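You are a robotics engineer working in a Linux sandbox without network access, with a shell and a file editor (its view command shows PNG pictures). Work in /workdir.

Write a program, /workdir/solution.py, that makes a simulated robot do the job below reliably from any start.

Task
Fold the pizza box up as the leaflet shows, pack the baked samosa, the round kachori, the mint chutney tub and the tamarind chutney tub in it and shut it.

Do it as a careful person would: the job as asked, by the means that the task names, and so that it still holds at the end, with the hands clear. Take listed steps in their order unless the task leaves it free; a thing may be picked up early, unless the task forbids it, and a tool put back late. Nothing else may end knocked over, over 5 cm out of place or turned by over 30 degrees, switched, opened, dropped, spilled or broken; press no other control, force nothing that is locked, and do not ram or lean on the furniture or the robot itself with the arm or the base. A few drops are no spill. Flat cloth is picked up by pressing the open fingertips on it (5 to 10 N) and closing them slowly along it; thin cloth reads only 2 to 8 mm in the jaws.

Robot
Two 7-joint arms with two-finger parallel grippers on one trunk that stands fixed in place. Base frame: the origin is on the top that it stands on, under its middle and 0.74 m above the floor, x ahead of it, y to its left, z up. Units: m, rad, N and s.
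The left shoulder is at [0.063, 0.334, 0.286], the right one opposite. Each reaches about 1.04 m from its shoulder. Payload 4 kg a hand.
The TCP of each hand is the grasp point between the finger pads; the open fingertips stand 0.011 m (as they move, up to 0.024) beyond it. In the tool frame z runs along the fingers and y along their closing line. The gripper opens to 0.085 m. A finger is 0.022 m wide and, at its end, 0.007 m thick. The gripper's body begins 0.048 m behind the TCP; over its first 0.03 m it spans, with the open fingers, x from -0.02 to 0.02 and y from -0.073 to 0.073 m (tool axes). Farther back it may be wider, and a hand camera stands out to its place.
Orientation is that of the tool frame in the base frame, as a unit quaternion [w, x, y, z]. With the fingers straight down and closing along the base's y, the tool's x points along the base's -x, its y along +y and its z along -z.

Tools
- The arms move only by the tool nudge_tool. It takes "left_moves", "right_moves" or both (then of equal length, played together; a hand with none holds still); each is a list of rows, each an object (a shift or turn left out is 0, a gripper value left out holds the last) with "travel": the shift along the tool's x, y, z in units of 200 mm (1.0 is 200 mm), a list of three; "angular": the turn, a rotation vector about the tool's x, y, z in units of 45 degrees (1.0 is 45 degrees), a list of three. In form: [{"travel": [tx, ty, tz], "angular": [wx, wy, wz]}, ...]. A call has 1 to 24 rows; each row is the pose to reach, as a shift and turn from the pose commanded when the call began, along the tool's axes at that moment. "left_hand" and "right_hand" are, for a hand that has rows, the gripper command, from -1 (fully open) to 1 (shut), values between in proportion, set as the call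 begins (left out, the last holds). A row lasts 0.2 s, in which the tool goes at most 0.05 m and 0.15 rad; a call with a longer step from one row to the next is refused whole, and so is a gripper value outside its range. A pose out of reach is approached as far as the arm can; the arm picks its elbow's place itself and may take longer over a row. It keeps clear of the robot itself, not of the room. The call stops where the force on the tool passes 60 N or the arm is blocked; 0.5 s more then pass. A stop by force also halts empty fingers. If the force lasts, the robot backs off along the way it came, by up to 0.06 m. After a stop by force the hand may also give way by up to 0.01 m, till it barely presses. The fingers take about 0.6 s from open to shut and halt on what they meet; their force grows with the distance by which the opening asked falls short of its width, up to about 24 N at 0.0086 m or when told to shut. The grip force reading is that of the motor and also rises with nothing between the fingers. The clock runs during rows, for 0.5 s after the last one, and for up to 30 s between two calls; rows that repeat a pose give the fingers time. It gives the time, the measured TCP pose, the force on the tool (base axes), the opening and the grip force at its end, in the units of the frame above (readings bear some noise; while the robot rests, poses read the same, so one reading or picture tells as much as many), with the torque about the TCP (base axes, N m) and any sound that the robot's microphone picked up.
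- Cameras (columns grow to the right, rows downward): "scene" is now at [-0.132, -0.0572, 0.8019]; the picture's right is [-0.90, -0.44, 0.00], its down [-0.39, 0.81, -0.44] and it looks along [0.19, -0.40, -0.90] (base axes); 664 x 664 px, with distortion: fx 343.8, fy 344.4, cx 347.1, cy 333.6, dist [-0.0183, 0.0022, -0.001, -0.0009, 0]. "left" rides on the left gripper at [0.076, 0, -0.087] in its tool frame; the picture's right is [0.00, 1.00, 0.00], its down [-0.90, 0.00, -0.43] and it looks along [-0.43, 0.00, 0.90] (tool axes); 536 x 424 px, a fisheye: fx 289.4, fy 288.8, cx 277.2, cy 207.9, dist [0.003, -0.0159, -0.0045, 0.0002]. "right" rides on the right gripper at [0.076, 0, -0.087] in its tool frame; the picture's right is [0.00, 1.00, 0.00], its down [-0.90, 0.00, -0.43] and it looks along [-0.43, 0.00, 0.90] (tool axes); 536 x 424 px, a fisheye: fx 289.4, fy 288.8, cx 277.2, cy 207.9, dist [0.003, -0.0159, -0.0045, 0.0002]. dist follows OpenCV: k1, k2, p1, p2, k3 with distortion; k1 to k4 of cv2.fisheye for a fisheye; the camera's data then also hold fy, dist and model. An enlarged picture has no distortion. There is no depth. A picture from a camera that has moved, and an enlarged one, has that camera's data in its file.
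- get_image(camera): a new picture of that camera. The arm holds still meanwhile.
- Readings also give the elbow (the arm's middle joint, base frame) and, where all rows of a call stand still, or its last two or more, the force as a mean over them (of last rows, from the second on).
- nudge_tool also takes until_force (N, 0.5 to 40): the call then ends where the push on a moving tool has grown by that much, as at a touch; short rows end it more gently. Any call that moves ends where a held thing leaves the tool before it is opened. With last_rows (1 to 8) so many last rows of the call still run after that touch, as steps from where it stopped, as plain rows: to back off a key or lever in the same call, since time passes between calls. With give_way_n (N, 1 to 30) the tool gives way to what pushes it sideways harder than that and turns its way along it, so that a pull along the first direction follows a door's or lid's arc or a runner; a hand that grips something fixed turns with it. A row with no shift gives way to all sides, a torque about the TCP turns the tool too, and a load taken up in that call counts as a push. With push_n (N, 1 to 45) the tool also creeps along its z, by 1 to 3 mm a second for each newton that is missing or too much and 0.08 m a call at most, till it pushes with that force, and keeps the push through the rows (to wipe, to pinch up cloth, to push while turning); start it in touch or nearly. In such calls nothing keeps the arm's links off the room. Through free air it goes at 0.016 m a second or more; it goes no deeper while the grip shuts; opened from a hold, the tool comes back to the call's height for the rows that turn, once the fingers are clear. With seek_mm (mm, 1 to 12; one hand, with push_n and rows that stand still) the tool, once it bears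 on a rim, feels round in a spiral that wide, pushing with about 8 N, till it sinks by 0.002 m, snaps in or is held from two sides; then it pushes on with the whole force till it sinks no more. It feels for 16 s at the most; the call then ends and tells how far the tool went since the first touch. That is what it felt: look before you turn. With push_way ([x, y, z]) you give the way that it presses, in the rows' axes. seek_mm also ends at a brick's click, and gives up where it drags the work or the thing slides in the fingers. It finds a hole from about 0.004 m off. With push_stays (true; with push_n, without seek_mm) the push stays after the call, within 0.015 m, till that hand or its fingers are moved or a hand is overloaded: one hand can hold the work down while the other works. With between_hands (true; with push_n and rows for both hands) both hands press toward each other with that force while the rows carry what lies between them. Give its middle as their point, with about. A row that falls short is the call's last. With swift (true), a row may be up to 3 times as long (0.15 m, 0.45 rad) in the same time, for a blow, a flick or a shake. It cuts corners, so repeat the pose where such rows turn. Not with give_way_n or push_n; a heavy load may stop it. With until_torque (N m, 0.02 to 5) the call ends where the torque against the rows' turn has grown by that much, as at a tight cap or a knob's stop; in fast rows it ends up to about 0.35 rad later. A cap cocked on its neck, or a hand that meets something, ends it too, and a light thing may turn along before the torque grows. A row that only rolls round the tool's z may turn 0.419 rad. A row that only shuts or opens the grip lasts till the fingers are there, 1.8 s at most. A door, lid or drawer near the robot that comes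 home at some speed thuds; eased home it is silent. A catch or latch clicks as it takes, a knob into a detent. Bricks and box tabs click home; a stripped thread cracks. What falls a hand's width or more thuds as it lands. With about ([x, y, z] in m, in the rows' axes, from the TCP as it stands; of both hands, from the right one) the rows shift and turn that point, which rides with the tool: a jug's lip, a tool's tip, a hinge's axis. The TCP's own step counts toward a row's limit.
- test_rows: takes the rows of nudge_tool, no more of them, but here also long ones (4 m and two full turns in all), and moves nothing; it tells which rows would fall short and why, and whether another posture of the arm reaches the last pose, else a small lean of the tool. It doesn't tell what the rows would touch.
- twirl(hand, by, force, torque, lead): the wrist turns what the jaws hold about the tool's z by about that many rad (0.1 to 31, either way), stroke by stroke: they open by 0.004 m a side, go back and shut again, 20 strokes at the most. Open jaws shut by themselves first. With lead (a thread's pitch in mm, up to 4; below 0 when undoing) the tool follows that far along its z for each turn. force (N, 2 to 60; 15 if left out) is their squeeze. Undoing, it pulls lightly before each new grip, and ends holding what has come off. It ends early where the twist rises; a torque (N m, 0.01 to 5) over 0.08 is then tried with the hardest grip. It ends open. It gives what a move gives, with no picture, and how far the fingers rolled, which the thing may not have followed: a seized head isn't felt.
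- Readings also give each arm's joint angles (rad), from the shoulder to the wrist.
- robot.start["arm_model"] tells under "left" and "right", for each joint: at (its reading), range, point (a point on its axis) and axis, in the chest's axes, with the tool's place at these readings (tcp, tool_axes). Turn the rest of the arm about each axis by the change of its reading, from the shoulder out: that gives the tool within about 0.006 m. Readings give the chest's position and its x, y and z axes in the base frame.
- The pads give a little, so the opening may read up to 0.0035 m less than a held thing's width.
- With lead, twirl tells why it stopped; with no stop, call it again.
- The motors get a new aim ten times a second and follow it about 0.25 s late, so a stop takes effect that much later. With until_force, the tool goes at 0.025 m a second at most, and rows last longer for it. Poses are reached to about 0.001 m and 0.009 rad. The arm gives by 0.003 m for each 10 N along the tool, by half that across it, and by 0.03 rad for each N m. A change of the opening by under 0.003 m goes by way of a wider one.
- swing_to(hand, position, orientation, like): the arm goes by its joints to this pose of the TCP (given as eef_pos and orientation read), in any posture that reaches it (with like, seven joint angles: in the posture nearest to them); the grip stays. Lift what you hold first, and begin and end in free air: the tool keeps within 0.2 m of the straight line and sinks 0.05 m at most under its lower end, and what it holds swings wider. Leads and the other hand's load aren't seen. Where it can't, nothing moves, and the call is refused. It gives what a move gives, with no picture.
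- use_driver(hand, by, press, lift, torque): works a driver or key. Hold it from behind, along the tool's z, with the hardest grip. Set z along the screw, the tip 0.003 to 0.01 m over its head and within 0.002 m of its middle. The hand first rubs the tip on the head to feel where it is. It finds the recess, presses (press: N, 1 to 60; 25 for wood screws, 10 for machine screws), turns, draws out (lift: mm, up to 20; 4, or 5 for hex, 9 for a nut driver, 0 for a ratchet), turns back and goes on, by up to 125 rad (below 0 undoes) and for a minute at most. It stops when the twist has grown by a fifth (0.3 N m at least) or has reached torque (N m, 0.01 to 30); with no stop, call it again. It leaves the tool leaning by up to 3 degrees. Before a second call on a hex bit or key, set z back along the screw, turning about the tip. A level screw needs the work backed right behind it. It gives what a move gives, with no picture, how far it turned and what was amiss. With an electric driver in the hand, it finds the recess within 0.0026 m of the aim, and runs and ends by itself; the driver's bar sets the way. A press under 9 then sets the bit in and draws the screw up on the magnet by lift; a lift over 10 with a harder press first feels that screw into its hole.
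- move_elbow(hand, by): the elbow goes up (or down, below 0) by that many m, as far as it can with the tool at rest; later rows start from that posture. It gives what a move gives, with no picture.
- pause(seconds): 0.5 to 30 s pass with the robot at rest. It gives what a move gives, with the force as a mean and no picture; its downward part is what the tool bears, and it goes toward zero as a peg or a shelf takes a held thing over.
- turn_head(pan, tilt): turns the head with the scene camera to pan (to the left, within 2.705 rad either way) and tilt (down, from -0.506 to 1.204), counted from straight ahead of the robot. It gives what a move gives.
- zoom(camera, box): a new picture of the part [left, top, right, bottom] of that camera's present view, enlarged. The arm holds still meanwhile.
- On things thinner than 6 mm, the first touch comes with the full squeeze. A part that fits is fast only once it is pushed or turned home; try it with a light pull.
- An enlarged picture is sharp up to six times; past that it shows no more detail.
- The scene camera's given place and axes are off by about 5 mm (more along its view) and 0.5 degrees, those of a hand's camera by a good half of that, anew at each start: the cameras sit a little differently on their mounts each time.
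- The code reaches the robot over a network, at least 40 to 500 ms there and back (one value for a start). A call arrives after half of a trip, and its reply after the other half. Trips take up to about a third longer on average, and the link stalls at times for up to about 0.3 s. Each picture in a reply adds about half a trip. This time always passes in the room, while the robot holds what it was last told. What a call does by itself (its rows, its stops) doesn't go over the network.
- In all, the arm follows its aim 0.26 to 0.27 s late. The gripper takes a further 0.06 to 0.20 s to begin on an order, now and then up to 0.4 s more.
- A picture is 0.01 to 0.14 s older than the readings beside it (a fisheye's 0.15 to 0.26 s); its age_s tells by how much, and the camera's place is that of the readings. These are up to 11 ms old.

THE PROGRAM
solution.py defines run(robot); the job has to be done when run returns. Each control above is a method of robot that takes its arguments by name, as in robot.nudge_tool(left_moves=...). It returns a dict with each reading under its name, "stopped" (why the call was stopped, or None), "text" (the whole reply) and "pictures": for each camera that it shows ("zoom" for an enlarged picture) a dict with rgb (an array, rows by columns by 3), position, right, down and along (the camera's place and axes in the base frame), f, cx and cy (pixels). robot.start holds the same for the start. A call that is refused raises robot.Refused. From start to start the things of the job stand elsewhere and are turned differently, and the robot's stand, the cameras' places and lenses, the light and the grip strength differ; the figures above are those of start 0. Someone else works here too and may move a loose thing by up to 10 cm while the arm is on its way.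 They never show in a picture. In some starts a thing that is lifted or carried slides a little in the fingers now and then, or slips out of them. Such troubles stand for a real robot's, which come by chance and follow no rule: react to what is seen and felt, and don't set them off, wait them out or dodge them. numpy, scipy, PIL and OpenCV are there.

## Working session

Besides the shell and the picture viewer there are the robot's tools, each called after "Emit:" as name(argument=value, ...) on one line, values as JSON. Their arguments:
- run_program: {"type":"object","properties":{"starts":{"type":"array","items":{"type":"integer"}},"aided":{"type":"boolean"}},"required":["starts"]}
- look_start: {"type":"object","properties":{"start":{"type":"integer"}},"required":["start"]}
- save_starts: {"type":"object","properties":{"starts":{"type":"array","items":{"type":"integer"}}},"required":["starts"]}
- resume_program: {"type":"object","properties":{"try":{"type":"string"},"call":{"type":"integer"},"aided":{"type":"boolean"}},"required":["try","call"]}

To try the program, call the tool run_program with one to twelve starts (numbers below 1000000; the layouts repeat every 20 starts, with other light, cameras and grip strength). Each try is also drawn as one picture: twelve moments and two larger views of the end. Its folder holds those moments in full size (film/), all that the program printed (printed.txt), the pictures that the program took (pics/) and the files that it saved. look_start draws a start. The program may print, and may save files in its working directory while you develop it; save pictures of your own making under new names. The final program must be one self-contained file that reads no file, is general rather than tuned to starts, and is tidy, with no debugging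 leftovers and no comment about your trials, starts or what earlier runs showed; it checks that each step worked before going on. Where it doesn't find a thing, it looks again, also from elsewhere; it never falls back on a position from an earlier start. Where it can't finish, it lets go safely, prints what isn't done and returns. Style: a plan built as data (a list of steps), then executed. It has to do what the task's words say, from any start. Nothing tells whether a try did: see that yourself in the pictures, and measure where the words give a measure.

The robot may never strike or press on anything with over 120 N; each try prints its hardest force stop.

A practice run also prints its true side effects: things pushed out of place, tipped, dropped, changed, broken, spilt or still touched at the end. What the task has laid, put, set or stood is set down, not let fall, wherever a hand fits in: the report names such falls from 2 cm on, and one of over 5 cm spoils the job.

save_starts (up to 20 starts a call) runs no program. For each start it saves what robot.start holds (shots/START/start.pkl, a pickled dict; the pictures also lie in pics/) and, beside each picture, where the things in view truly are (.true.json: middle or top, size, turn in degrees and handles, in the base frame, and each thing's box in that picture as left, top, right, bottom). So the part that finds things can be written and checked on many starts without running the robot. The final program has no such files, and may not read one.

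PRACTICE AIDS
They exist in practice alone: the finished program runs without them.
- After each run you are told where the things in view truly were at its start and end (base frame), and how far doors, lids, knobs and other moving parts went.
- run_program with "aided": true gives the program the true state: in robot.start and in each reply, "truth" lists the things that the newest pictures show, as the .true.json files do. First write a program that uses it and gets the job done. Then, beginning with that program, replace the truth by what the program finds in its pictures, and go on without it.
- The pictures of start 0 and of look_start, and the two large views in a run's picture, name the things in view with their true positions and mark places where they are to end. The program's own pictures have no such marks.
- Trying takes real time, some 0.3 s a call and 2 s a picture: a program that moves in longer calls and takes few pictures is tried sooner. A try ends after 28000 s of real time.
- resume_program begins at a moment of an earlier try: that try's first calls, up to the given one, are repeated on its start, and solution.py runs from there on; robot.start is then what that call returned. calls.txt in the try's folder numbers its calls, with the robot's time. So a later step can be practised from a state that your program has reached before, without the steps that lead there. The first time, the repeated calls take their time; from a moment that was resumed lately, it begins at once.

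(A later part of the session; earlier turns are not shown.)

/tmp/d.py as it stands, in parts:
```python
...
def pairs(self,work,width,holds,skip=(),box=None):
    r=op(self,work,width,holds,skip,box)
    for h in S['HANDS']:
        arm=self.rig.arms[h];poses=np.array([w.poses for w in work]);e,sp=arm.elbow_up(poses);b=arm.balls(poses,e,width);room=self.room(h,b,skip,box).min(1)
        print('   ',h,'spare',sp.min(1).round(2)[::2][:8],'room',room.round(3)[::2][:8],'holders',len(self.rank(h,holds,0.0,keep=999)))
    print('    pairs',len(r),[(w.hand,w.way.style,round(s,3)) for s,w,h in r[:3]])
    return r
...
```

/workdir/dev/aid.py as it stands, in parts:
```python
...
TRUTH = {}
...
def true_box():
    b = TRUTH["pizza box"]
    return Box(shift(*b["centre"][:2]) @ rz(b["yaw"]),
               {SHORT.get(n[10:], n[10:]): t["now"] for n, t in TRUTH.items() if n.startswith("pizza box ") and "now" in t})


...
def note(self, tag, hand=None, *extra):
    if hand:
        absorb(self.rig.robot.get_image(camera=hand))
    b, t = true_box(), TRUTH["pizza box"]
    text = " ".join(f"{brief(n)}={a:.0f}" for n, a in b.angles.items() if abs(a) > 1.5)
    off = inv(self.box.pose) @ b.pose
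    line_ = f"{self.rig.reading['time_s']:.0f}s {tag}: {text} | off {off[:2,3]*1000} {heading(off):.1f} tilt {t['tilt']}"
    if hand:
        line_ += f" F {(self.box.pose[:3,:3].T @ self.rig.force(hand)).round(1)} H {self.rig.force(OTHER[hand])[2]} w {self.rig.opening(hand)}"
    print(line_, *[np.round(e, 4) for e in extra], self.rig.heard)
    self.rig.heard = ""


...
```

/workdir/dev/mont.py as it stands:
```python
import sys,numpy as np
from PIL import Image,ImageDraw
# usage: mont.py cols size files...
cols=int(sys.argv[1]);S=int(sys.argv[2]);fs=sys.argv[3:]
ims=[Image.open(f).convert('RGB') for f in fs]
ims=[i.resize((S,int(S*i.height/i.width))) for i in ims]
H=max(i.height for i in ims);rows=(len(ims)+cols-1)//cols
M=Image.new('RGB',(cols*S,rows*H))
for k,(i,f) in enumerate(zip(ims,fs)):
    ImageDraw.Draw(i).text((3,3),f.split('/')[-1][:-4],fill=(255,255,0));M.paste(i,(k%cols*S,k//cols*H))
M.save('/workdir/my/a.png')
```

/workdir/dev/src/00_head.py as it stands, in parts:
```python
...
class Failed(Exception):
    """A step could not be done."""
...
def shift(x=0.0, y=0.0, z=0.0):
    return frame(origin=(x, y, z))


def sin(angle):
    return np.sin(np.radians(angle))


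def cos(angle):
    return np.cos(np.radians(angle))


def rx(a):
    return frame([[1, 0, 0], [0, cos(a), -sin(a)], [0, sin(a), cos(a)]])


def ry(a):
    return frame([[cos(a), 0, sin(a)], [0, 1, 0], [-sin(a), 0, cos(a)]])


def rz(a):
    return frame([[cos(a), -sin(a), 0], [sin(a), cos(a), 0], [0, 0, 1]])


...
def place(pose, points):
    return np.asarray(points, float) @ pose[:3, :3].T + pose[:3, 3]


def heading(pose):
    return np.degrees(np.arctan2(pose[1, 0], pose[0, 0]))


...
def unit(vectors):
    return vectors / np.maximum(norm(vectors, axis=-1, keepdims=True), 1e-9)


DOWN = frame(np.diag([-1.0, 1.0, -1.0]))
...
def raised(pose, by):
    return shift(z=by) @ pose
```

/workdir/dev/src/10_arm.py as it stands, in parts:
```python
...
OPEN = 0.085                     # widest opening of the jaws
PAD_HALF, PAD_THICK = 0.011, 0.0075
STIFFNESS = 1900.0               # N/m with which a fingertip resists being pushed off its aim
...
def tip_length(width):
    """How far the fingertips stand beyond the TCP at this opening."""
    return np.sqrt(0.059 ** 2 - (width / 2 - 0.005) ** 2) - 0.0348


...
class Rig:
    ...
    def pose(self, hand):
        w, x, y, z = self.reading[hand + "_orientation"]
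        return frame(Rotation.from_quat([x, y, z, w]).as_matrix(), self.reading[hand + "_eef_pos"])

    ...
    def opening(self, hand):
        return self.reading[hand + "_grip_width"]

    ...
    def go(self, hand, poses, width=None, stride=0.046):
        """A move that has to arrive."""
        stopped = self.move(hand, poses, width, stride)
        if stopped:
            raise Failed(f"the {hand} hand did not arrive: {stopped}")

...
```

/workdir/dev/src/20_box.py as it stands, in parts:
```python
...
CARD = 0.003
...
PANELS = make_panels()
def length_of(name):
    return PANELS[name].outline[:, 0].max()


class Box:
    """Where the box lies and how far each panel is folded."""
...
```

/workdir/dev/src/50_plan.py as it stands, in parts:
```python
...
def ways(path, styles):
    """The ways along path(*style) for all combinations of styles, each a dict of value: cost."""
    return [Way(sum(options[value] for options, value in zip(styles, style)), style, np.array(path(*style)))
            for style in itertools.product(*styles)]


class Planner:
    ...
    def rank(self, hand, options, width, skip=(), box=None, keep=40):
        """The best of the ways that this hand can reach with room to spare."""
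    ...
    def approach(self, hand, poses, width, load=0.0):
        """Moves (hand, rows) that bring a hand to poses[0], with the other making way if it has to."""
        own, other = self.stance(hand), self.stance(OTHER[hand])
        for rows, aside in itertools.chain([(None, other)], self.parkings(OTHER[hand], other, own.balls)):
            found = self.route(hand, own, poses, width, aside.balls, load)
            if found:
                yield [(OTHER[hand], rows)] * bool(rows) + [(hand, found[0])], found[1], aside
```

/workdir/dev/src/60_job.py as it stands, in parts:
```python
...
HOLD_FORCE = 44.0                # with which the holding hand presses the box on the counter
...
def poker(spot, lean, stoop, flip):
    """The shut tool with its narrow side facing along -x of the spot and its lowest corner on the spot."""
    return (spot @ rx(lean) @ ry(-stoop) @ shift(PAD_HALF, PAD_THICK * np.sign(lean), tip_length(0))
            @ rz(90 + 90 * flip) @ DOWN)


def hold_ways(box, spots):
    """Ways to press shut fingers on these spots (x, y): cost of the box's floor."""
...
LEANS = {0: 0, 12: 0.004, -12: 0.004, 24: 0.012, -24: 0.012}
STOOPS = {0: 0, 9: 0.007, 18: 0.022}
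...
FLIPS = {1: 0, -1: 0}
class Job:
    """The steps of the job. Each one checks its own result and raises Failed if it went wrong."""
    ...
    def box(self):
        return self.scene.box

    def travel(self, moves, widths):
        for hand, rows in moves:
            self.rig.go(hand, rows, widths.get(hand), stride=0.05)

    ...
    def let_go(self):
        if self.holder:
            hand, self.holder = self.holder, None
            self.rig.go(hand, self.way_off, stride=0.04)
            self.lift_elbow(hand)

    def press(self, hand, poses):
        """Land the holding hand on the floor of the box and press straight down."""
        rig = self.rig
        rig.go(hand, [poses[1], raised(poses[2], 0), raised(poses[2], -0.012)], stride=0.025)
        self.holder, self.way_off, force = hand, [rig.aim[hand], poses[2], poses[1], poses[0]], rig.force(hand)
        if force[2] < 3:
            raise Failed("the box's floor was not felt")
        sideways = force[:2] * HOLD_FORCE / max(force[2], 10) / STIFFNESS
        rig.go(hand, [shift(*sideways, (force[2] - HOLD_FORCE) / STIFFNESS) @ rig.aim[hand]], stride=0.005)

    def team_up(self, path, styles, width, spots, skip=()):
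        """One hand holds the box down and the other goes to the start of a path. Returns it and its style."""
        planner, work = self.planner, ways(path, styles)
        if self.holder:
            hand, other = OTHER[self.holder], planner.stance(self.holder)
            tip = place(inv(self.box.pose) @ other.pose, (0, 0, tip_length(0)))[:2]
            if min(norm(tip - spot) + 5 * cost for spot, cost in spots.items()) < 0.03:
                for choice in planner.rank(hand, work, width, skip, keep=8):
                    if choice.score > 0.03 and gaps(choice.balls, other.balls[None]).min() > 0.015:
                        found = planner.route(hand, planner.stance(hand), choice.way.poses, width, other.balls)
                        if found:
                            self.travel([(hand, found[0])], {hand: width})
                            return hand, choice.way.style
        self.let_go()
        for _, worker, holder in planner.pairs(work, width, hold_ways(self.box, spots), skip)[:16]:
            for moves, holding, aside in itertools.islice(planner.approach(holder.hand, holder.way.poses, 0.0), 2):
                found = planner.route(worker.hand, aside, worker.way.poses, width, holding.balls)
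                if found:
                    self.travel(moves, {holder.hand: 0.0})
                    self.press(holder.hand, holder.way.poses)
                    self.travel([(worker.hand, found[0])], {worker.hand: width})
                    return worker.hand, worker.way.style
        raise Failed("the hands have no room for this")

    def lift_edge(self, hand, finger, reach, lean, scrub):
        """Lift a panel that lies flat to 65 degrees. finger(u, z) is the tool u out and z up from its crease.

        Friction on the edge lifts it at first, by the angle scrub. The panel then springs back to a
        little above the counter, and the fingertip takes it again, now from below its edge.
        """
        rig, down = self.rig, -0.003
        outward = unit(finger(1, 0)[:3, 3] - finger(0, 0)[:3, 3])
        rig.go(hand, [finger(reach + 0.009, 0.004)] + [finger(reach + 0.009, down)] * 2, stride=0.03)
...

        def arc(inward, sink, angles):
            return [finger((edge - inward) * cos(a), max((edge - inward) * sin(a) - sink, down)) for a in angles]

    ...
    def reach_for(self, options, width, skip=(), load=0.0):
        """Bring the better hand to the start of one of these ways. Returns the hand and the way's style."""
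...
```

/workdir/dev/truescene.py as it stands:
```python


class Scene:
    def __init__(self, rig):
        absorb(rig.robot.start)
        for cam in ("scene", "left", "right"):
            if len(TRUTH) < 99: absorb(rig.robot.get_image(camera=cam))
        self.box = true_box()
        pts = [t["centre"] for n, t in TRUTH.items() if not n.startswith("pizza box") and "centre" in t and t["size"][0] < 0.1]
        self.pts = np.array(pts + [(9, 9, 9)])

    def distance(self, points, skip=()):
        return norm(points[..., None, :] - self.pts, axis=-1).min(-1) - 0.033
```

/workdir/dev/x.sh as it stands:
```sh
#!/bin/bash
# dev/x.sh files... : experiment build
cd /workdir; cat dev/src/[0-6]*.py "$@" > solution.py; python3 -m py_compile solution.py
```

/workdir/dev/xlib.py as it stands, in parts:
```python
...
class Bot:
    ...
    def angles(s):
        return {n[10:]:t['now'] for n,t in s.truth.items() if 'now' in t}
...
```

```bash
cd /workdir; ls -l --time-style=full-iso runs/025_start3 runs/025_start2 | grep -E "solution|calls|log"; ls -l --time-style=full-iso runs/025_start3/pics | head -3; ls -l --time-style=full-iso runs/025_start2/pics | head -3; head -22 runs/025_start2/log.txt | cut -c1-170; head -8 runs/025_start3/log.txt | cut -c1-170; head -5 runs/025_start3/printed.txt
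```

```text
-rw-r--r-- 1 agent agent     685 1970-01-01 00:00:00.000000000 +0000 calls.txt
-rw-r--r-- 1 agent agent    1971 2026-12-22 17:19:28.916357268 +0000 log.txt
-rw-r--r-- 1 agent agent   42455 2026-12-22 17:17:35.183685013 +0000 solution.py
-rw-r--r-- 1 agent agent    1342 1970-01-01 00:00:00.000000000 +0000 calls.txt
-rw-r--r-- 1 agent agent    3958 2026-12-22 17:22:21.794112009 +0000 log.txt
-rw-r--r-- 1 agent agent   42455 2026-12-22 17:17:34.388353082 +0000 solution.py
total 7332
-rw-r--r-- 1 agent agent    270 1970-01-01 00:00:00.000000000 +0000 000_left.json
-rw-r--r-- 1 agent agent 264531 1970-01-01 00:00:00.000000000 +0000 000_left.png
total 4648
-rw-r--r-- 1 agent agent    272 1970-01-01 00:00:00.000000000 +0000 000_left.json
-rw-r--r-- 1 agent agent 263112 1970-01-01 00:00:00.000000000 +0000 000_left.png
3.5 rt3.8 nudge r n13  tip [-83.9  52.4 192.7] F [0.5 0.2 0.3] O [ 0.6 -0.3 -0.6] w 0.0852 
6.5 rt3.5 nudge r n12  tip [ 9.7 -0.7 88.3] F [-0.6 -0.6  0.4] O [-0.5 -0.2  0.3] w 0.0852 
8.1 rt3.8 nudge r n5  tip [ 9.9 -0.4  8.5] F [ 0.  -0.5 14.2] O [1.  0.2 0.1] w 0.0857 
12.9 rt11.8 nudge r n21  tip [-109.4  109.4    8.2] F [ 2.3 -1.2  9.6] O [-1.4 -0.  -0.3] w 0.086 
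14.2 rt1.8 nudge r n3  tip [-15.8  35.4  89.2] F [-0.3  0.1 -0.4] O [-0.1 -0.9  0.1] w 0.0851 
15.8 rt1.7 nudge r n4  tip [ 51.1 -59.2  86.4] F [0.2 0.3 0.8] O [0.1 0.1 0.7] w 0.0851 
17.4 rt2.5 nudge r n5  tip [ 51.5 -59.9   5.7] F [ 2.9  0.9 10.5] O [ 0.7  0.6 -0.3] w 0.0856 
19.4 rt5.1 nudge r n7  tip [ 38.8 -12.6   5.3] F [ 1.2 -3.3  9.4] O [ 0.4  0.2 -0.2] w 0.0864 
20.7 rt1.8 nudge r n3  tip [ 46.4 -46.1  85. ] F [-0.3  1.4  0.1] O [-0.2  0.6  0.3] w 0.0853 
25.0 rt3.8 nudge r n13  tip [-11.    9.  203.1] F [-0.4  0.3 -0.1] O [ 0.4 -1.5  0.9] w 0.0853 
27.9 rt3.8 nudge r n12  tip [-63.6  60.7 309.3] F [-0.8  0.9 -0.8] O [ 0.   0.  -0.8] w 0.0853 
31.9 rt4.9 nudge l n17  tip [-40.    6.7  86. ] F [-0.8 -0.3 -0.5] O [ 0.5 -0.  -0.2] w 0.0 
33.5 rt3.7 nudge l n5  tip [-40.8  10.   10.6] F [ 1.6 -2.6  9.9] O [-0.8  0.8 -0.3] w 0.0 
34.9 rt2.7 nudge l n4  tip [-40.8   9.9  10.6] F [ 1.   0.3 24.6] O [ 0.1  0.6 -0.5] w 0.0 
37.0 rt5.0 nudge r n7  tip [163.4  -7.2  84.5] F [-0.5 -1.  -0.2] O [ 1.9 -1.  23.1] w 0.0001 
38.6 rt4.4 nudge r n5  tip [161.6  -6.7   1.6] F [ 0.1 -0.5  0.9] O [ 1.5 -0.5 24.3] w 0.0001 
39.8 rt2.7 nudge r n3  tip [148.9  -6.9   1.8] F [11.4  1.8  7.4] O [-0.6  0.1 22.9] w 0.0001 
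42.2 rt6.2 nudge r n9  tip [156.7  -8.5   1.7] F [-2.2 -1.4  6.7] O [-5.2  0.8 22. ] w 0.0001 
44.7 rt5.8 nudge r n9  tip [130.3  -5.2  38.4] F [-0.5 -0.5  0.4] O [-4.6  0.3 21.8] w 0.0001 
45.7 rt2.3 nudge r n2  tip [129.9  -5.4  87.9] F [ 1.3 -0.4 -0.4] O [-4.4  0.2 22.8] w 0.0001 
47.5 rt3.9 nudge l n5  tip [-29.4   6.7  85.5] F [ 0.5 -0.4 -0.6] O [-0.3 -1.2  0.4] w 0.0 
6.0 rt6.2 nudge r n12  tip [ 158.9 -324.4  308.5] F [ 0.3  0.5 -0.7] O [ 0.  -0.2 -0.2] w 0.0853 
10.8 rt6.4 nudge l n21  tip [122.9 312.5 186.1] F [0.5 0.5 0.3] O [-1.  -0.3 -0.8] w 0.0853 
15.7 rt5.3 nudge l n21  tip [ 0.5 -0.9 84.2] F [-0.1  0.9  0. ] O [-0.4  0.6 -0.2] w 0.0853 
17.3 rt3.5 nudge l n5  tip [2.7 0.7 3.1] F [-0.2  2.8  9.1] O [-0.3  0.4 -0.6] w 0.0855 
20.4 rt7.7 nudge l n12  tip [ 88.  -22.    2.9] F [-2.3  0.4  9.3] O [ 0.2 -0.2  0.1] w 0.0855 
21.8 rt2.6 nudge l n3  tip [23.1 -8.6 84. ] F [-0.5  0.2  0.5] O [ 0.2 -1.1  0.1] w 0.0853 
26.4 rt5.4 nudge l n15  tip [-35.1  -6.7  84.2] F [ 0.3 -0.3  0.4] O [-0.3 -0.1  1.2] w 0.0001 
28.0 rt2.6 nudge l n5  tip [-35.9  -7.7   7.3] F [-0.2  4.8 18.4] O [ 0.4 -0.5  1.1] w 0.0001 
-- drag
17s pressed:  | off [ 0. -0.] 0.0 tilt 0 F [-0.2  2.8  9.1] H -0.6 w 0.0855 
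20s dragged:  | off [ 68.0227 -12.2849] 5.0 tilt 0 F [-2.3  0.4  9.3] H 0.1 w 0.0855 
22s off:  | off [-22.   9.] 1.0 tilt 0 F [-0.5  0.2  0.5] H 0.1 w 0.0853 
-- fold_side right side
```

View /workdir/runs/025_start2/film.png

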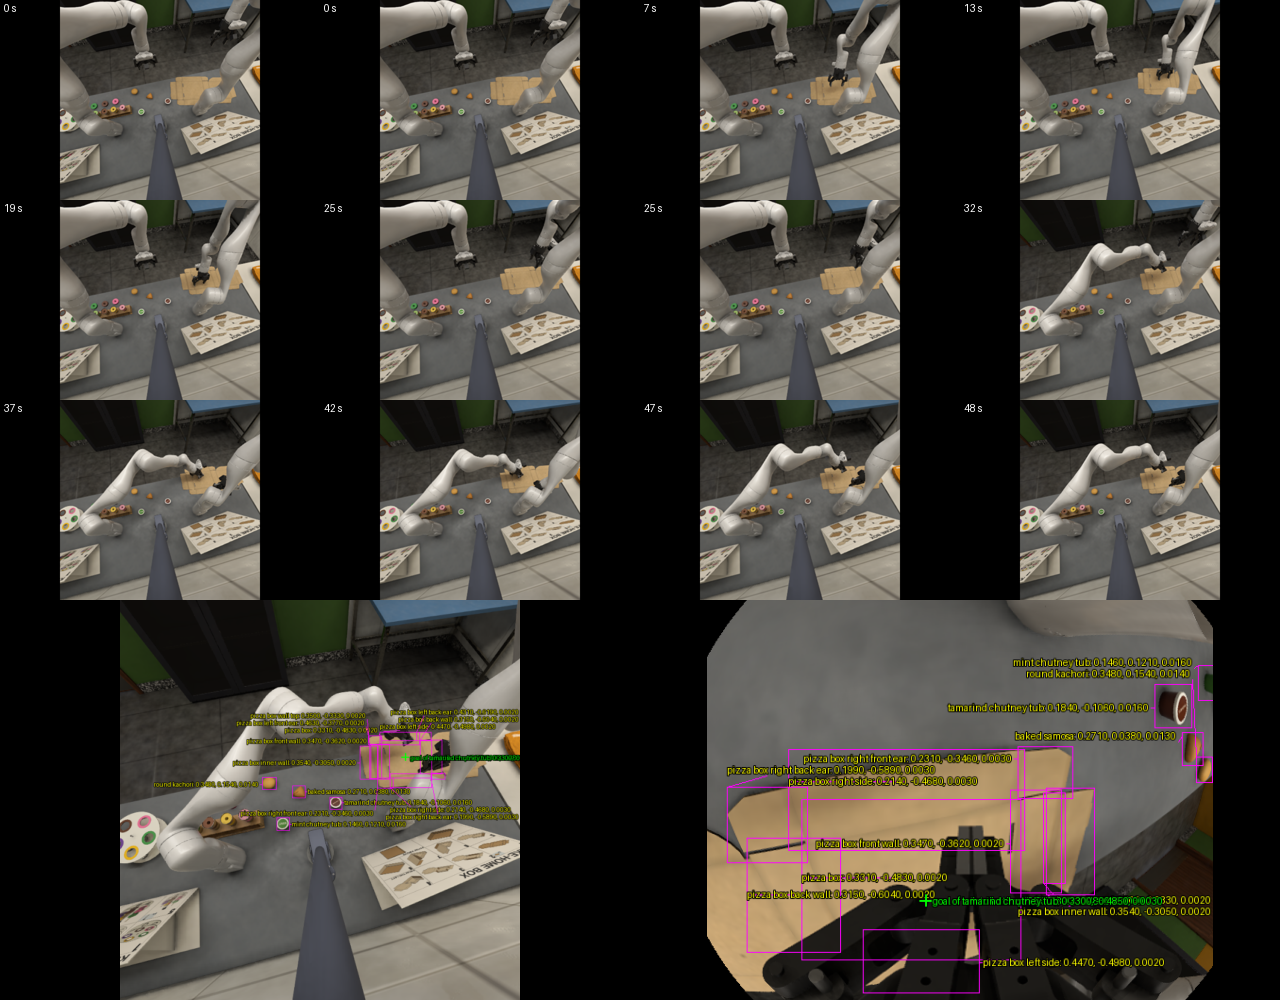

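```bash
cd /workdir
python3 - <<'EOF'
p='dev/src/60_job.py';s=open(p).read()
a=s.index("    def press(self, hand, poses):");b=s.index("    def team_up(")
s=s[:a]+'''    def press(self, hand, poses):
        """Land the holding hand on the box by way of these poses, and press straight down."""
        rig = self.rig
        rig.go(hand, list(poses[1:]) + [raised(poses[-1], -0.012)], stride=0.025)
        self.holder, self.way_off = hand, list(poses[::-1])
        if rig.force(hand)[2] < 3:
            raise Failed("the box was not felt under the holding hand")
        for _ in range(4):
            force = rig.force(hand)
            if force[2] > 0.9 * HOLD_FORCE:
                break
            self.way_off.insert(0, rig.aim[hand])
            give = (rig.pose(hand)[2, 3] - rig.aim[hand][2, 3]) / force[2]
            more = np.r_[force[:2] * HOLD_FORCE / max(force[2], 10) / STIFFNESS, (force[2] - HOLD_FORCE) * give]
            rig.go(hand, [shift(*np.clip(more, -0.015, 0.015)) @ rig.aim[hand]], stride=0.008)

'''+s[b:]
s=s.replace('''    def team_up(self, path, styles, width, spots, skip=()):''','''    def team_up(self, path, styles, width, spots, skip=(), holds=None, box=None):''')
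s=s.replace('''            if min(norm(tip - spot) + 5 * cost for spot, cost in spots.items()) < 0.03:
                for choice in planner.rank(hand, work, width, skip, keep=8):''','''            if min(norm(tip - spot) + 5 * cost for spot, cost in spots.items()) < 0.03:
                for choice in planner.rank(hand, work, width, skip, keep=8):''')
s=s.replace("planner.pairs(work, width, hold_ways(self.box, spots), skip)[:16]","planner.pairs(work, width, holds or hold_ways(self.box, spots), skip, box)[:16]")
s=s.replace('''                    self.press(holder.hand, holder.way.poses)
''','''                    self.press(holder.hand, holder.way.poses)
                    self.scene.box = box or self.box
''')
s+='''
    def carry_box(self, goal):
        """Slide the box to another place by one of its side walls."""
        rig, start, width = self.rig, self.box.pose, 0.04

        def jaws(pose, style, z=0.022):
            return (pose @ shift(style[0] * 0.095, 0, z) @ rx(style[1]) @ shift(z=tip_length(0)) @ rz(90 * style[2]) @ DOWN)

        def path(*style):
            return [jaws(start, style, 0.08), jaws(start, style), jaws(goal, style), jaws(goal, style, 0.08)]

        self.let_go()
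        hand, style = self.reach_for(ways(path, [FLIPS, LEANS, FLIPS]), width, list(PANELS))
        rig.go(hand, [jaws(start, style)], stride=0.03)
        rig.go(hand, [jaws(start, style)], width=0.0)
        rig.go(hand, [jaws(goal, style)], stride=0.02)
        rig.go(hand, [jaws(goal, style)], width=width)
        rig.go(hand, [jaws(goal, style, 0.08)])
        self.box.pose = goal
        self.note("carried", hand)

    def raise_lid(self):
        """Stand the back wall and the lid up; they spring back about half way."""
        rig, reach = self.rig, 0.2768

        def finger(style, u, z):
            return poker(self.box.crease("back wall") @ shift(u, style[0], z), *style[1:])

        def on_arc(style, angle, inward):
            return finger(style, (reach - inward) * cos(angle), (reach - inward) * sin(angle) - 0.004)

        def path(*style):
            return [finger(style, reach + 0.01, 0.08), finger(style, reach + 0.01, 0), on_arc(style, 45, 0),
                    on_arc(style, 103, 0.02), finger(style, 0.22, 0.26)]

        spots = {(x, y): 0.04 * abs(x) for x in (-0.04, 0, 0.04) for y in (-0.04, -0.01)}
        hand, style = self.team_up(path, [{0: 0, 0.04: 0.004, -0.04: 0.004}, LEANS, STOOPS, FLIPS], 0.0, spots, ["flap", "lid"])
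        edge, down = self.catch_edge(hand, lambda u, z: finger(style, u, z), reach, 0.005)
        rig.go(hand, [finger(style, edge - 0.005, down)] + [on_arc(style, a, reach - edge + 0.005 + 0.00017 * a) for a in (2, 5, 10, 17, 25, 33, 42)])
        self.note("lifting", hand)
        rig.go(hand, [on_arc(style, a, 0.02) for a in (52, 62, 72, 82, 92, 99, 104)])
        self.note("up", hand)
        rig.go(hand, [on_arc(style, a, 0.02) for a in (96, 86, 76, 66, 56, 48, 42)] + [finger(style, 0.23, 0.19), finger(style, 0.23, 0.26)])
        self.box.angles["back wall"] = 45.0
        self.note("released", hand)

    def rocked(self):
        """The box as it stands when its lid is pressed flat on the counter."""
        hinge = self.box.crease("back wall")
        return Box(hinge @ ry(self.box.angles["back wall"] + self.box.angles["lid"]) @ inv(hinge) @ self.box.pose, self.box.angles)

    def fold_on_lid(self, name, most):
        """Press the lid flat and fold a wing or the flap over to the angle most."""
        rig, reach = self.rig, length_of(name)
        flat = self.box if self.holder and self.box.pose[2, 2] < 0.99 else self.rocked()
        hinge, slope = self.box.crease("back wall"), self.box.angles["back wall"] + self.box.angles["lid"]

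        def finger(style, u, z):
            crease = flat.crease(name)
            return poker(shift(*crease[:2, 3], CARD / 2) @ rz(heading(crease)) @ shift(u, style[0], z), *style[1:])

        def on_arc(style, angle, radius=reach - 0.008):
            return finger(style, radius * cos(angle) + 0.0015 * sin(angle), radius * sin(angle) - 0.0015 * cos(angle))

        def path(*style):
            return [finger(style, reach + 0.01, 0.08), finger(style, reach + 0.01, 0), on_arc(style, 90),
                    on_arc(style, most), raised(on_arc(style, 90), 0.05)]

        def hold(spot, azimuth, tilt):
            turn = rz(azimuth) @ ry(tilt) @ DOWN @ shift(PAD_HALF, 0, -tip_length(0))
            return [shift(*place(hinge @ ry(-a), (spot[1], spot[0], CARD / 2))) @ turn
                    for a in np.linspace(slope + 25, 0, 8)]

        spots = {(0, 0.135): 0, (0.015, 0.135): 0.001, (-0.015, 0.135): 0.001}
        holds = ways(hold, [spots, dict.fromkeys(range(0, 360, 30), 0), {15: 0, 27: 0.001, 37: 0.003, 46: 0.005}])
        side = {"left wing": -1, "right wing": 1, "flap": 0}[name]
        along = {side * y: abs(y + 0.01) * 0.2 for y in (0.01, -0.01, -0.035)}
        keep = {tuple(place(inv(self.box.pose) @ self.rig.pose(self.holder), (0, 0, tip_length(0)))[:2]): 0} if flat is self.box else {(9, 9): 0}
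        hand, style = self.team_up(path, [along, LEANS, STOOPS, FLIPS], 0.0, keep, [name, "lid"], holds, flat)
        self.note("rocked", hand)
        self.lift_edge(hand, lambda u, z: finger(style, u, z), reach, 0.009, 28)
        rig.go(hand, [on_arc(style, a) for a in list(np.arange(78, most, 14)) + [most, most]])
        self.note("crushed", hand)
        rig.go(hand, [on_arc(style, a) for a in np.arange(most - 14, 0.36 * most, -13)] + [finger(style, 0.045, 0.05), finger(style, 0.045, 0.1)])
        self.box.angles[name] = 0.52 * min(most, 172)
        self.note("released", hand)

    def move_item(self, name, spot):
        """Experiment: pick a snack up and set it down on a spot (a pose)."""
        rig, item = self.rig, TRUTH[name]
        start = shift(*item["centre"][:2]) @ rz(item["yaw"])
        yaws = {90: 0, 270: 0} if "samosa" in name else dict.fromkeys(range(0, 360, 30), 0)

        def jaws(pose, yaw, tilt, z=0.0):
            return pose @ shift(z=0.027 + z) @ rz(yaw) @ ry(tilt) @ DOWN

        def path(yaw, tilt):
            return [jaws(start, yaw, tilt, 0.09), jaws(start, yaw, tilt), jaws(start, yaw, tilt, 0.12)]

        self.let_go()
        self.scene.pts = np.array([p for p in self.scene.pts if norm(p - item["centre"]) > 0.01])
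        hand, (yaw, tilt) = self.reach_for(ways(path, [yaws, {0: 0, 15: 0.01, -15: 0.01}]), OPEN)
        rig.go(hand, [jaws(start, yaw, tilt)], stride=0.03)
        rig.go(hand, [jaws(start, yaw, tilt)], width=0.0)
        held = rig.opening(hand)
        rig.go(hand, [jaws(start, yaw, tilt, 0.12)], stride=0.03)
        self.note("lifted", hand, held)
        options = ways(lambda flip: [jaws(spot, flip, tilt, 0.1), jaws(spot, flip, tilt), jaws(spot, flip, tilt, 0.09)], [{0: 0, 180: 0}])
        for choice in self.planner.rank(hand, options, held, list(PANELS)):
            for moves, _, _ in self.planner.approach(hand, choice.way.poses, held, 0.03):
                self.travel(moves, {})
                rig.go(hand, [choice.way.poses[1]], stride=0.025)
                self.note("down", hand)
                rig.go(hand, [choice.way.poses[1]], width=held + 0.014)
                rig.go(hand, [choice.way.poses[2]], stride=0.03)
                self.note("placed", hand, place(inv(self.box.pose), TRUTH[name]["centre"]))
                return
        raise Failed("no way to the box")
'''
a=s.index("    def lift_edge(");b=s.index("        def arc(inward")
s=s[:a]+'''    def catch_edge(self, hand, finger, reach, lean):
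        """Slide a fingertip along the counter against a panel's edge. Returns the edge's and the counter's place."""
        rig, down = self.rig, -0.003
        outward = unit(finger(1, 0)[:3, 3] - finger(0, 0)[:3, 3])
        rig.go(hand, [finger(reach + 0.009, 0.004)] + [finger(reach + 0.009, down)] * 2, stride=0.03)
        down += np.clip((rig.force(hand)[2] - 6) / STIFFNESS, -0.002, 0.0005)
        for further in (0.0, 0.005, 0.010):
            rig.go(hand, [finger(reach - 0.8 * lean - further, down)], stride=0.006)
            if rig.force(hand) @ outward - 0.6 * max(rig.force(hand)[2], 0) > 2.5:
                break
        else:
            raise Failed("the panel's edge was not felt")
        edge = reach + (rig.pose(hand) - finger(reach, 0))[:3, 3] @ outward
        self.note("caught", hand, edge, down)
        return edge, down

    def lift_edge(self, hand, finger, reach, lean, scrub):
        """Lift a panel that lies flat to 65 degrees. finger(u, z) is the tool u out and z up from its crease.

        Friction on the edge lifts it at first, by the angle scrub. The panel then springs back to a
        little above the counter, and the fingertip takes it again, now from below its edge.
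        """
        rig = self.rig
        outward = unit(finger(1, 0)[:3, 3] - finger(0, 0)[:3, 3])
        edge, down = self.catch_edge(hand, finger, reach, lean)

'''+s[b:]
open(p,'w').write(s)
p='dev/aid.py';s=open(p).read()
s=s.replace('''    off = inv(self.box.pose) @ b.pose
''','''    off = inv(shift(*self.box.pose[:2, 3]) @ rz(heading(self.box.pose))) @ b.pose
''').replace("(self.box.pose[:3,:3].T @ self.rig.force(hand))","(b.pose[:3,:3].T @ self.rig.force(hand))")
open(p,'w').write(s)
EOF
cat > dev/e9.py <<'EOF'


def run(robot):
    job = Job(robot)
    def do(f, *a):
        print("--", f.__name__, *[x for x in a if isinstance(x, str)])
        f(*a)
        job.scene.box = true_box()
    try:
        do(job.carry_box, shift(0.335, -0.24))
        for n in ("left front ear", "right front ear"):
            do(job.fold_ear, n)
        do(job.raise_front)
        do(job.roll_front)
        do(job.raise_lid)
    except Failed as e:
        print("FAILED", e)
    job.let_go()
    job.note("end", "right")
EOF
dev/x.sh dev/aid.py dev/truescene.py dev/e9.py; (cd /tmp; python3 /workdir/dev/fake.py 3 | cut -c1-120 | tail -24); tail -4 runs/025_start3/calls.txt
```

```text
start 3
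-- carry_box
-- fold_ear left front ear
  team ('right', (34, 1)) holder [-0.045  0.069 -0.006] [ 0.13 -0.22  0.97] cpu 0.8
   fake: miss right 0.007 [-0.14  0.84  0.83  2.53 -1.14  1.06  0.5 ]
   fake: miss right 0.007 [-0.14  0.84  0.82  2.53 -1.14  1.06  0.5 ]
   fake: miss right 0.007 [-0.14  0.84  0.82  2.53 -1.14  1.05  0.5 ]
   fake: miss right 0.007 [-0.14  0.84  0.82  2.53 -1.14  1.05  0.5 ]
-- fold_ear right front ear
  team ('right', (12, 1)) holder [-0.045  0.069 -0.006] [ 0.13 -0.22  0.97] cpu 0.1
-- raise_front
  team ('right', (0, 0, 0, 1)) holder [-0.005  0.016 -0.006] [0.13 0.22 0.97] cpu 1.1
-- roll_front
  team ('right', (0, 0, 1)) holder [-0.008  0.045 -0.004] [0.39 0.23 0.89] cpu 0.9
-- raise_lid
  team ('left', (0.04, 0, 0, 1)) holder [-0.    -0.029 -0.006] [ 0.   -0.26  0.97] cpu 1.7
time 153.99999999999991
62 114.3 s nudge_tool
63 114.4 s get_image
64 116.0 s nudge_tool
65 116.1 s get_image
```

```bash
cd /workdir; sed -i "s/shift(0.335, -0.24)/shift(0.34, -0.235)/" dev/e9.py; dev/x.sh dev/aid.py dev/truescene.py dev/e9.py; (cd /tmp; python3 /workdir/dev/fake.py 3 | cut -c1-120 | tail -24)
```

```text
start 3
-- carry_box
-- fold_ear left front ear
FAILED the hands have no room for this
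time 17.99999999999999
```

Emit:
resume_program(try="025_start3", call=64, aided=true)

```text
start 3: the program ran to its end; ended at 207 s after 64 calls; force stops 0; side effects: home box roll is still touched; home box inner is still touched; picture: runs/026_start3/film.png
truly, at the start (base frame, m): pizza box middle [0.246, -0.214, 0.002], turned -4.0 degrees; baked samosa middle [0.037, 0.167, 0.013], turned -169.0 degrees; pizza box inside top [0.246, -0.212, 0.003], turned -4.0 degrees; round kachori middle [0.287, 0.276, 0.014], turned 102.0 degrees; mint chutney tub middle [0.167, 0.204, 0.016], turned -11.0 degrees; tamarind chutney tub middle [0.356, 0.193, 0.016], turned -114.0 degrees; pizza box right lid wing middle [0.369, 0.021, 0.002], turned to 0.0 degrees (shut 90.0, open 0.0); pizza box right back ear middle [0.371, -0.1, 0.002], turned to 0.0 degrees (shut 90.0, open 0.0); pizza box lid middle [0.262, 0.025, 0.002], turned to 0.0 degrees (shut 90.0, open 0.0); pizza box back wall middle [0.254, -0.092, 0.002], turned to -0.0 degrees (shut 90.0, open 0.0); pizza box lid flap middle [0.27, 0.137, 0.002], turned to 0.0 degrees (shut 90.0, open 0.0); pizza box right side middle [0.363, -0.222, 0.002], turned to 0.0 degrees (shut 90.0, open 0.0); pizza box left lid wing middle [0.156, 0.036, 0.002], turned to 0.0 degrees (shut 90.0, open 0.0); pizza box left back ear middle [0.137, -0.084, 0.002], turned to 0.0 degrees (shut 90.0, open 0.0); pink cone lid middle [0.295, 0.425, 0.01], turned 90.0 degrees; brown cone lid middle [0.295, 0.515, 0.01], turned 90.0 degrees
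truly, at the end (base frame, m): pizza box middle [0.344, -0.237, 0.002], turned 0.0 degrees; baked samosa middle [0.037, 0.167, 0.013], turned -169.0 degrees; pizza box inside top [0.344, -0.236, 0.003], turned 0.0 degrees; round kachori middle [0.287, 0.276, 0.014], turned 102.0 degrees; mint chutney tub middle [0.167, 0.204, 0.016], turned -11.0 degrees; tamarind chutney tub middle [0.356, 0.193, 0.016], turned -114.0 degrees; pizza box wall top middle [0.345, -0.336, 0.053], turned to 87.0 degrees (shut 90.0, open 0.0); pizza box inner wall middle [0.345, -0.308, 0.054], turned to 7.0 degrees (shut 90.0, open 0.0); pizza box front wall middle [0.345, -0.337, 0.027], turned to 83.7 degrees (shut 90.0, open 0.0); pizza box right front ear middle [0.409, -0.325, 0.028], turned to 99.7 degrees (shut 90.0, open 0.0); pizza box left front ear middle [0.281, -0.325, 0.028], turned to 102.0 degrees (shut 90.0, open 0.0); pizza box right back ear middle [0.408, -0.144, 0.028], turned to 90.9 degrees (shut 90.0, open 0.0); pizza box left back ear middle [0.28, -0.145, 0.028], turned to 91.7 degrees (shut 90.0, open 0.0); pizza box right side middle [0.437, -0.237, 0.027], turned to 87.6 degrees (shut 90.0, open 0.0); pizza box left side middle [0.252, -0.238, 0.027], turned to 87.5 degrees (shut 90.0, open 0.0); pizza box back wall middle [0.344, -0.115, 0.002], turned to 0.2 degrees (shut 90.0, open 0.0)
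truly, parts that move: pizza box right lid wing turns from 90 (shut) to 0 (open) degrees: 0 at the start, 0 to 0 on the way, 0 at the end; pizza box right back ear turns from 90 (shut) to 0 (open) degrees: 0 at the start, -40.1 to 172 on the way, 90.9 at the end; pizza box lid turns from 90 (shut) to 0 (open) degrees: 0 at the start, -0.2 to 0 on the way, -0.2 at the end; pizza box back wall turns from 90 (shut) to 0 (open) degrees: -0 at the start, -0 to 0.3 on the way, 0.2 at the end; pizza box lid flap turns from 90 (shut) to 0 (open) degrees: 0 at the start, 0 to 0 on the way, 0 at the end; pizza box right side turns from 90 (shut) to 0 (open) degrees: 0 at the start, 0 to 151.3 on the way, 87.6 at the end; pizza box left lid wing turns from 90 (shut) to 0 (open) degrees: 0 at the start, 0 to 0 on the way, 0 at the end; pizza box left back ear turns from 90 (shut) to 0 (open) degrees: 0 at the start, -38.6 to 172.1 on the way, 91.7 at the end
  team ('right', (34, 1)) holder [-0.047 -0.007  0.005] [0.21 0.15 0.97] cpu 0.4
150s swept: rs=79 rfe=-32 rbe=91 ls=76 lfe=138 lbe=92 | off [ 0. -1.] 0.0 tilt 0 F [-0.1 -1.2  1. ] H 44.4 w 0.0444 
151s pinched: rs=79 rfe=-32 rbe=91 ls=89 lfe=172 lbe=92 | off [ 0. -1.] 0.0 tilt 0 F [3.7 2.9 0. ] H 43.6 w 0.008 
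154s released: rs=79 rfe=-32 rbe=91 ls=76 lfe=92 lbe=92 | off [ 0. -1.] 0.0 tilt 0 F [ 0.4 -0.6  0. ] H 44.0 w 0.0435 
-- fold_ear right front ear
  team ('right', (12, 1)) holder [-0.047 -0.006  0.005] [0.21 0.15 0.97] cpu 0.1
161s swept: rs=77 rfe=138 rbe=91 ls=76 lfe=92 lbe=92 | off [0. 0.] 0.0 tilt 0 F [-0.7 -1.   0.3] H 43.8 w 0.0439 
163s pinched: rs=90 rfe=172 rbe=91 ls=76 lfe=92 lbe=92 | off [0. 0.] 0.0 tilt 0 F [-1.7  1.9  5.4] H 45.2 w 0.0081 
167s released: rs=78 rfe=92 rbe=91 ls=76 lfe=92 lbe=92 | off [0. 0.] 0.0 tilt 0 F [-0.1  0.  -0.4] H 44.3 w 0.0448 
-- raise_front
  team ('right', (0, 0, 0, 1)) holder [-0.047 -0.006  0.005] [0.21 0.15 0.97] cpu 0.1
171s caught: rs=78 rfe=92 rbe=91 ls=76 lfe=92 lbe=92 | off [ 0. -1.] 0.0 tilt 0 F [ -3.  -12.9   8.5] H 44.2 w 0.0 0.1069 -0.0029 
173s scrubbed: rs=78 rfe=92 rbe=91 ls=76 lfe=92 lbe=92 | off [0. 0.] 0.0 tilt 0 F [-0.2  2.1  6.5] H 44.3 w 0.0 
176s lifted: fw=56 wt=10 iw=10 rs=78 rfe=92 rbe=91 ls=76 lfe=92 lbe=92 | off [ 0. -1.] 0.0 tilt 0 F [ 0.5 -2.   0.8] H 44.2 w 0.0 
177s up: fw=92 wt=8 iw=7 rs=78 rfe=99 rbe=91 ls=76 lfe=97 lbe=92 | off [ 0. -1.] 0.0 tilt 0 F [ 0.4 -1.6  1.2] H 44.3 w 0.0 
179s released: fw=44 rs=78 rfe=92 rbe=91 ls=76 lfe=92 lbe=92 | off [ 0. -1.] 0.0 tilt 0 F [ 0.3 -0.3  0. ] H 43.9 w 0.0 
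-- roll_front
  team ('right', (0, 0, 1)) holder [0.009 0.045 0.007] [-0.4   0.25  0.88] cpu 0.4
199s up: fw=84 wt=4 iw=3 rs=78 rfe=92 rbe=91 ls=76 lfe=92 lbe=92 | off [0. 1.] 0.0 tilt 0 F [ 0.7 -1.3  0.7] H 39.3 w 0.0357 
200s over: fw=95 wt=57 iw=14 rs=78 rfe=120 rbe=91 ls=78 lfe=120 lbe=92 | off [0. 1.] 0.0 tilt 0 F [-0.3  2.5 19.2] H 38.1 w 0.0375 
202s down: fw=85 wt=84 iw=7 rs=86 rfe=105 rbe=91 ls=86 lfe=108 lbe=92 | off [0. 1.] 0.0 tilt 0 F [ 1.6 -1.8  7. ] H 39.5 w 0.0409 
204s pinched: fw=82 wt=91 iw=9 rs=89 rfe=100 rbe=91 ls=90 lfe=103 lbe=92 | off [0. 1.] 0.0 tilt 0 F [-1.1  0.5 15. ] H 39.0 w 0.0342 
FAILED the right hand did not arrive: stopped in row 3 (right hand): the held thing left the tool; the commanded pose is now the measured one
207s end: fw=84 wt=87 iw=7 rs=88 rfe=100 rbe=91 ls=88 lfe=102 lbe=92 | off [0. 1.] 0.0 tilt 0 F [-0.4 -0.5  6.2] H 0.1 w 0.0344
```

```bash
cd /workdir; tail -9 runs/026_start3/log.txt | cut -c1-170; ls runs/026_start3/pics/*.png | tail -6; python3 dev/mont.py 3 530 $(ls runs/026_start3/pics/*.png | tail -6); tail -22 runs/026_start3/calls.txt
```

```text
191.9 rt2.8 nudge l n5  tip [ 9.4 44.8  7.5] F [-2.   5.3 17.4] O [-0.4 -0.3  0. ] w 0.0 
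193.1 rt3.4 nudge l n3  tip [ 9.4 44.8  7.4] F [-2.2  4.5 39.7] O [-0.7  0.   0.4] w 0.0 
196.2 rt7.5 nudge r n12  tip [   1.  -227.5  111.3] F [0.  0.2 0.6] O [-2.4  3.2 39.8] w 0.0357 
198.6 rt5.9 nudge r n9  tip [   1.2 -133.8   90.2] F [ 0.7 -1.3  0.7] O [-1.3  3.  39.3] w 0.0357 
200.3 rt3.2 nudge r n5  tip [  1.8 -86.4  61.2] F [-0.3  2.5 19.2] O [-2.3  3.2 38.1] w 0.0375 
202.3 rt5.4 nudge r n4  tip [  1.2 -89.2  29.4] F [ 1.6 -1.8  7. ] O [-1.9  3.6 39.5] w 0.0409 
204.1 rt4.0 nudge r n5  tip [  1.2 -95.   26.7] F [-1.1  0.5 15. ] O [-1.   2.4 39. ] w 0.0342 
205.6 rt3.3 nudge r n3  tip [  0.8 -95.4  29.7] F [-0.9 -0.5  6.6] O [-0.5  2.1  4.2] w 0.0344 stopped in row 3 (right hand): the held thing left the tool; the comma
207.2 rt3.6 nudge l n5  tip [ 12.4  37.9 110.9] F [-0.7 -0.3  0.1] O [-0.4 -0.5  6.2] w 0.0 
runs/026_start3/pics/134_right.png
runs/026_start3/pics/145_right.png
runs/026_start3/pics/147_right.png
runs/026_start3/pics/149_right.png
runs/026_start3/pics/152_right.png
runs/026_start3/pics/155_right.png
107 177.2 s nudge_tool
108 177.3 s get_image
109 179.1 s nudge_tool
110 179.2 s get_image
111 181.2 s nudge_tool
112 182.7 s move_elbow
113 186.7 s nudge_tool
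114 190.3 s nudge_tool
115 191.9 s nudge_tool
116 193.1 s nudge_tool
117 196.2 s nudge_tool
118 198.6 s nudge_tool
119 198.7 s get_image
120 200.3 s nudge_tool
121 200.4 s get_image
122 202.3 s nudge_tool
123 202.4 s get_image
124 204.1 s nudge_tool
125 204.1 s get_image
126 205.6 s nudge_tool
127 207.2 s nudge_tool
128 207.3 s get_image
```

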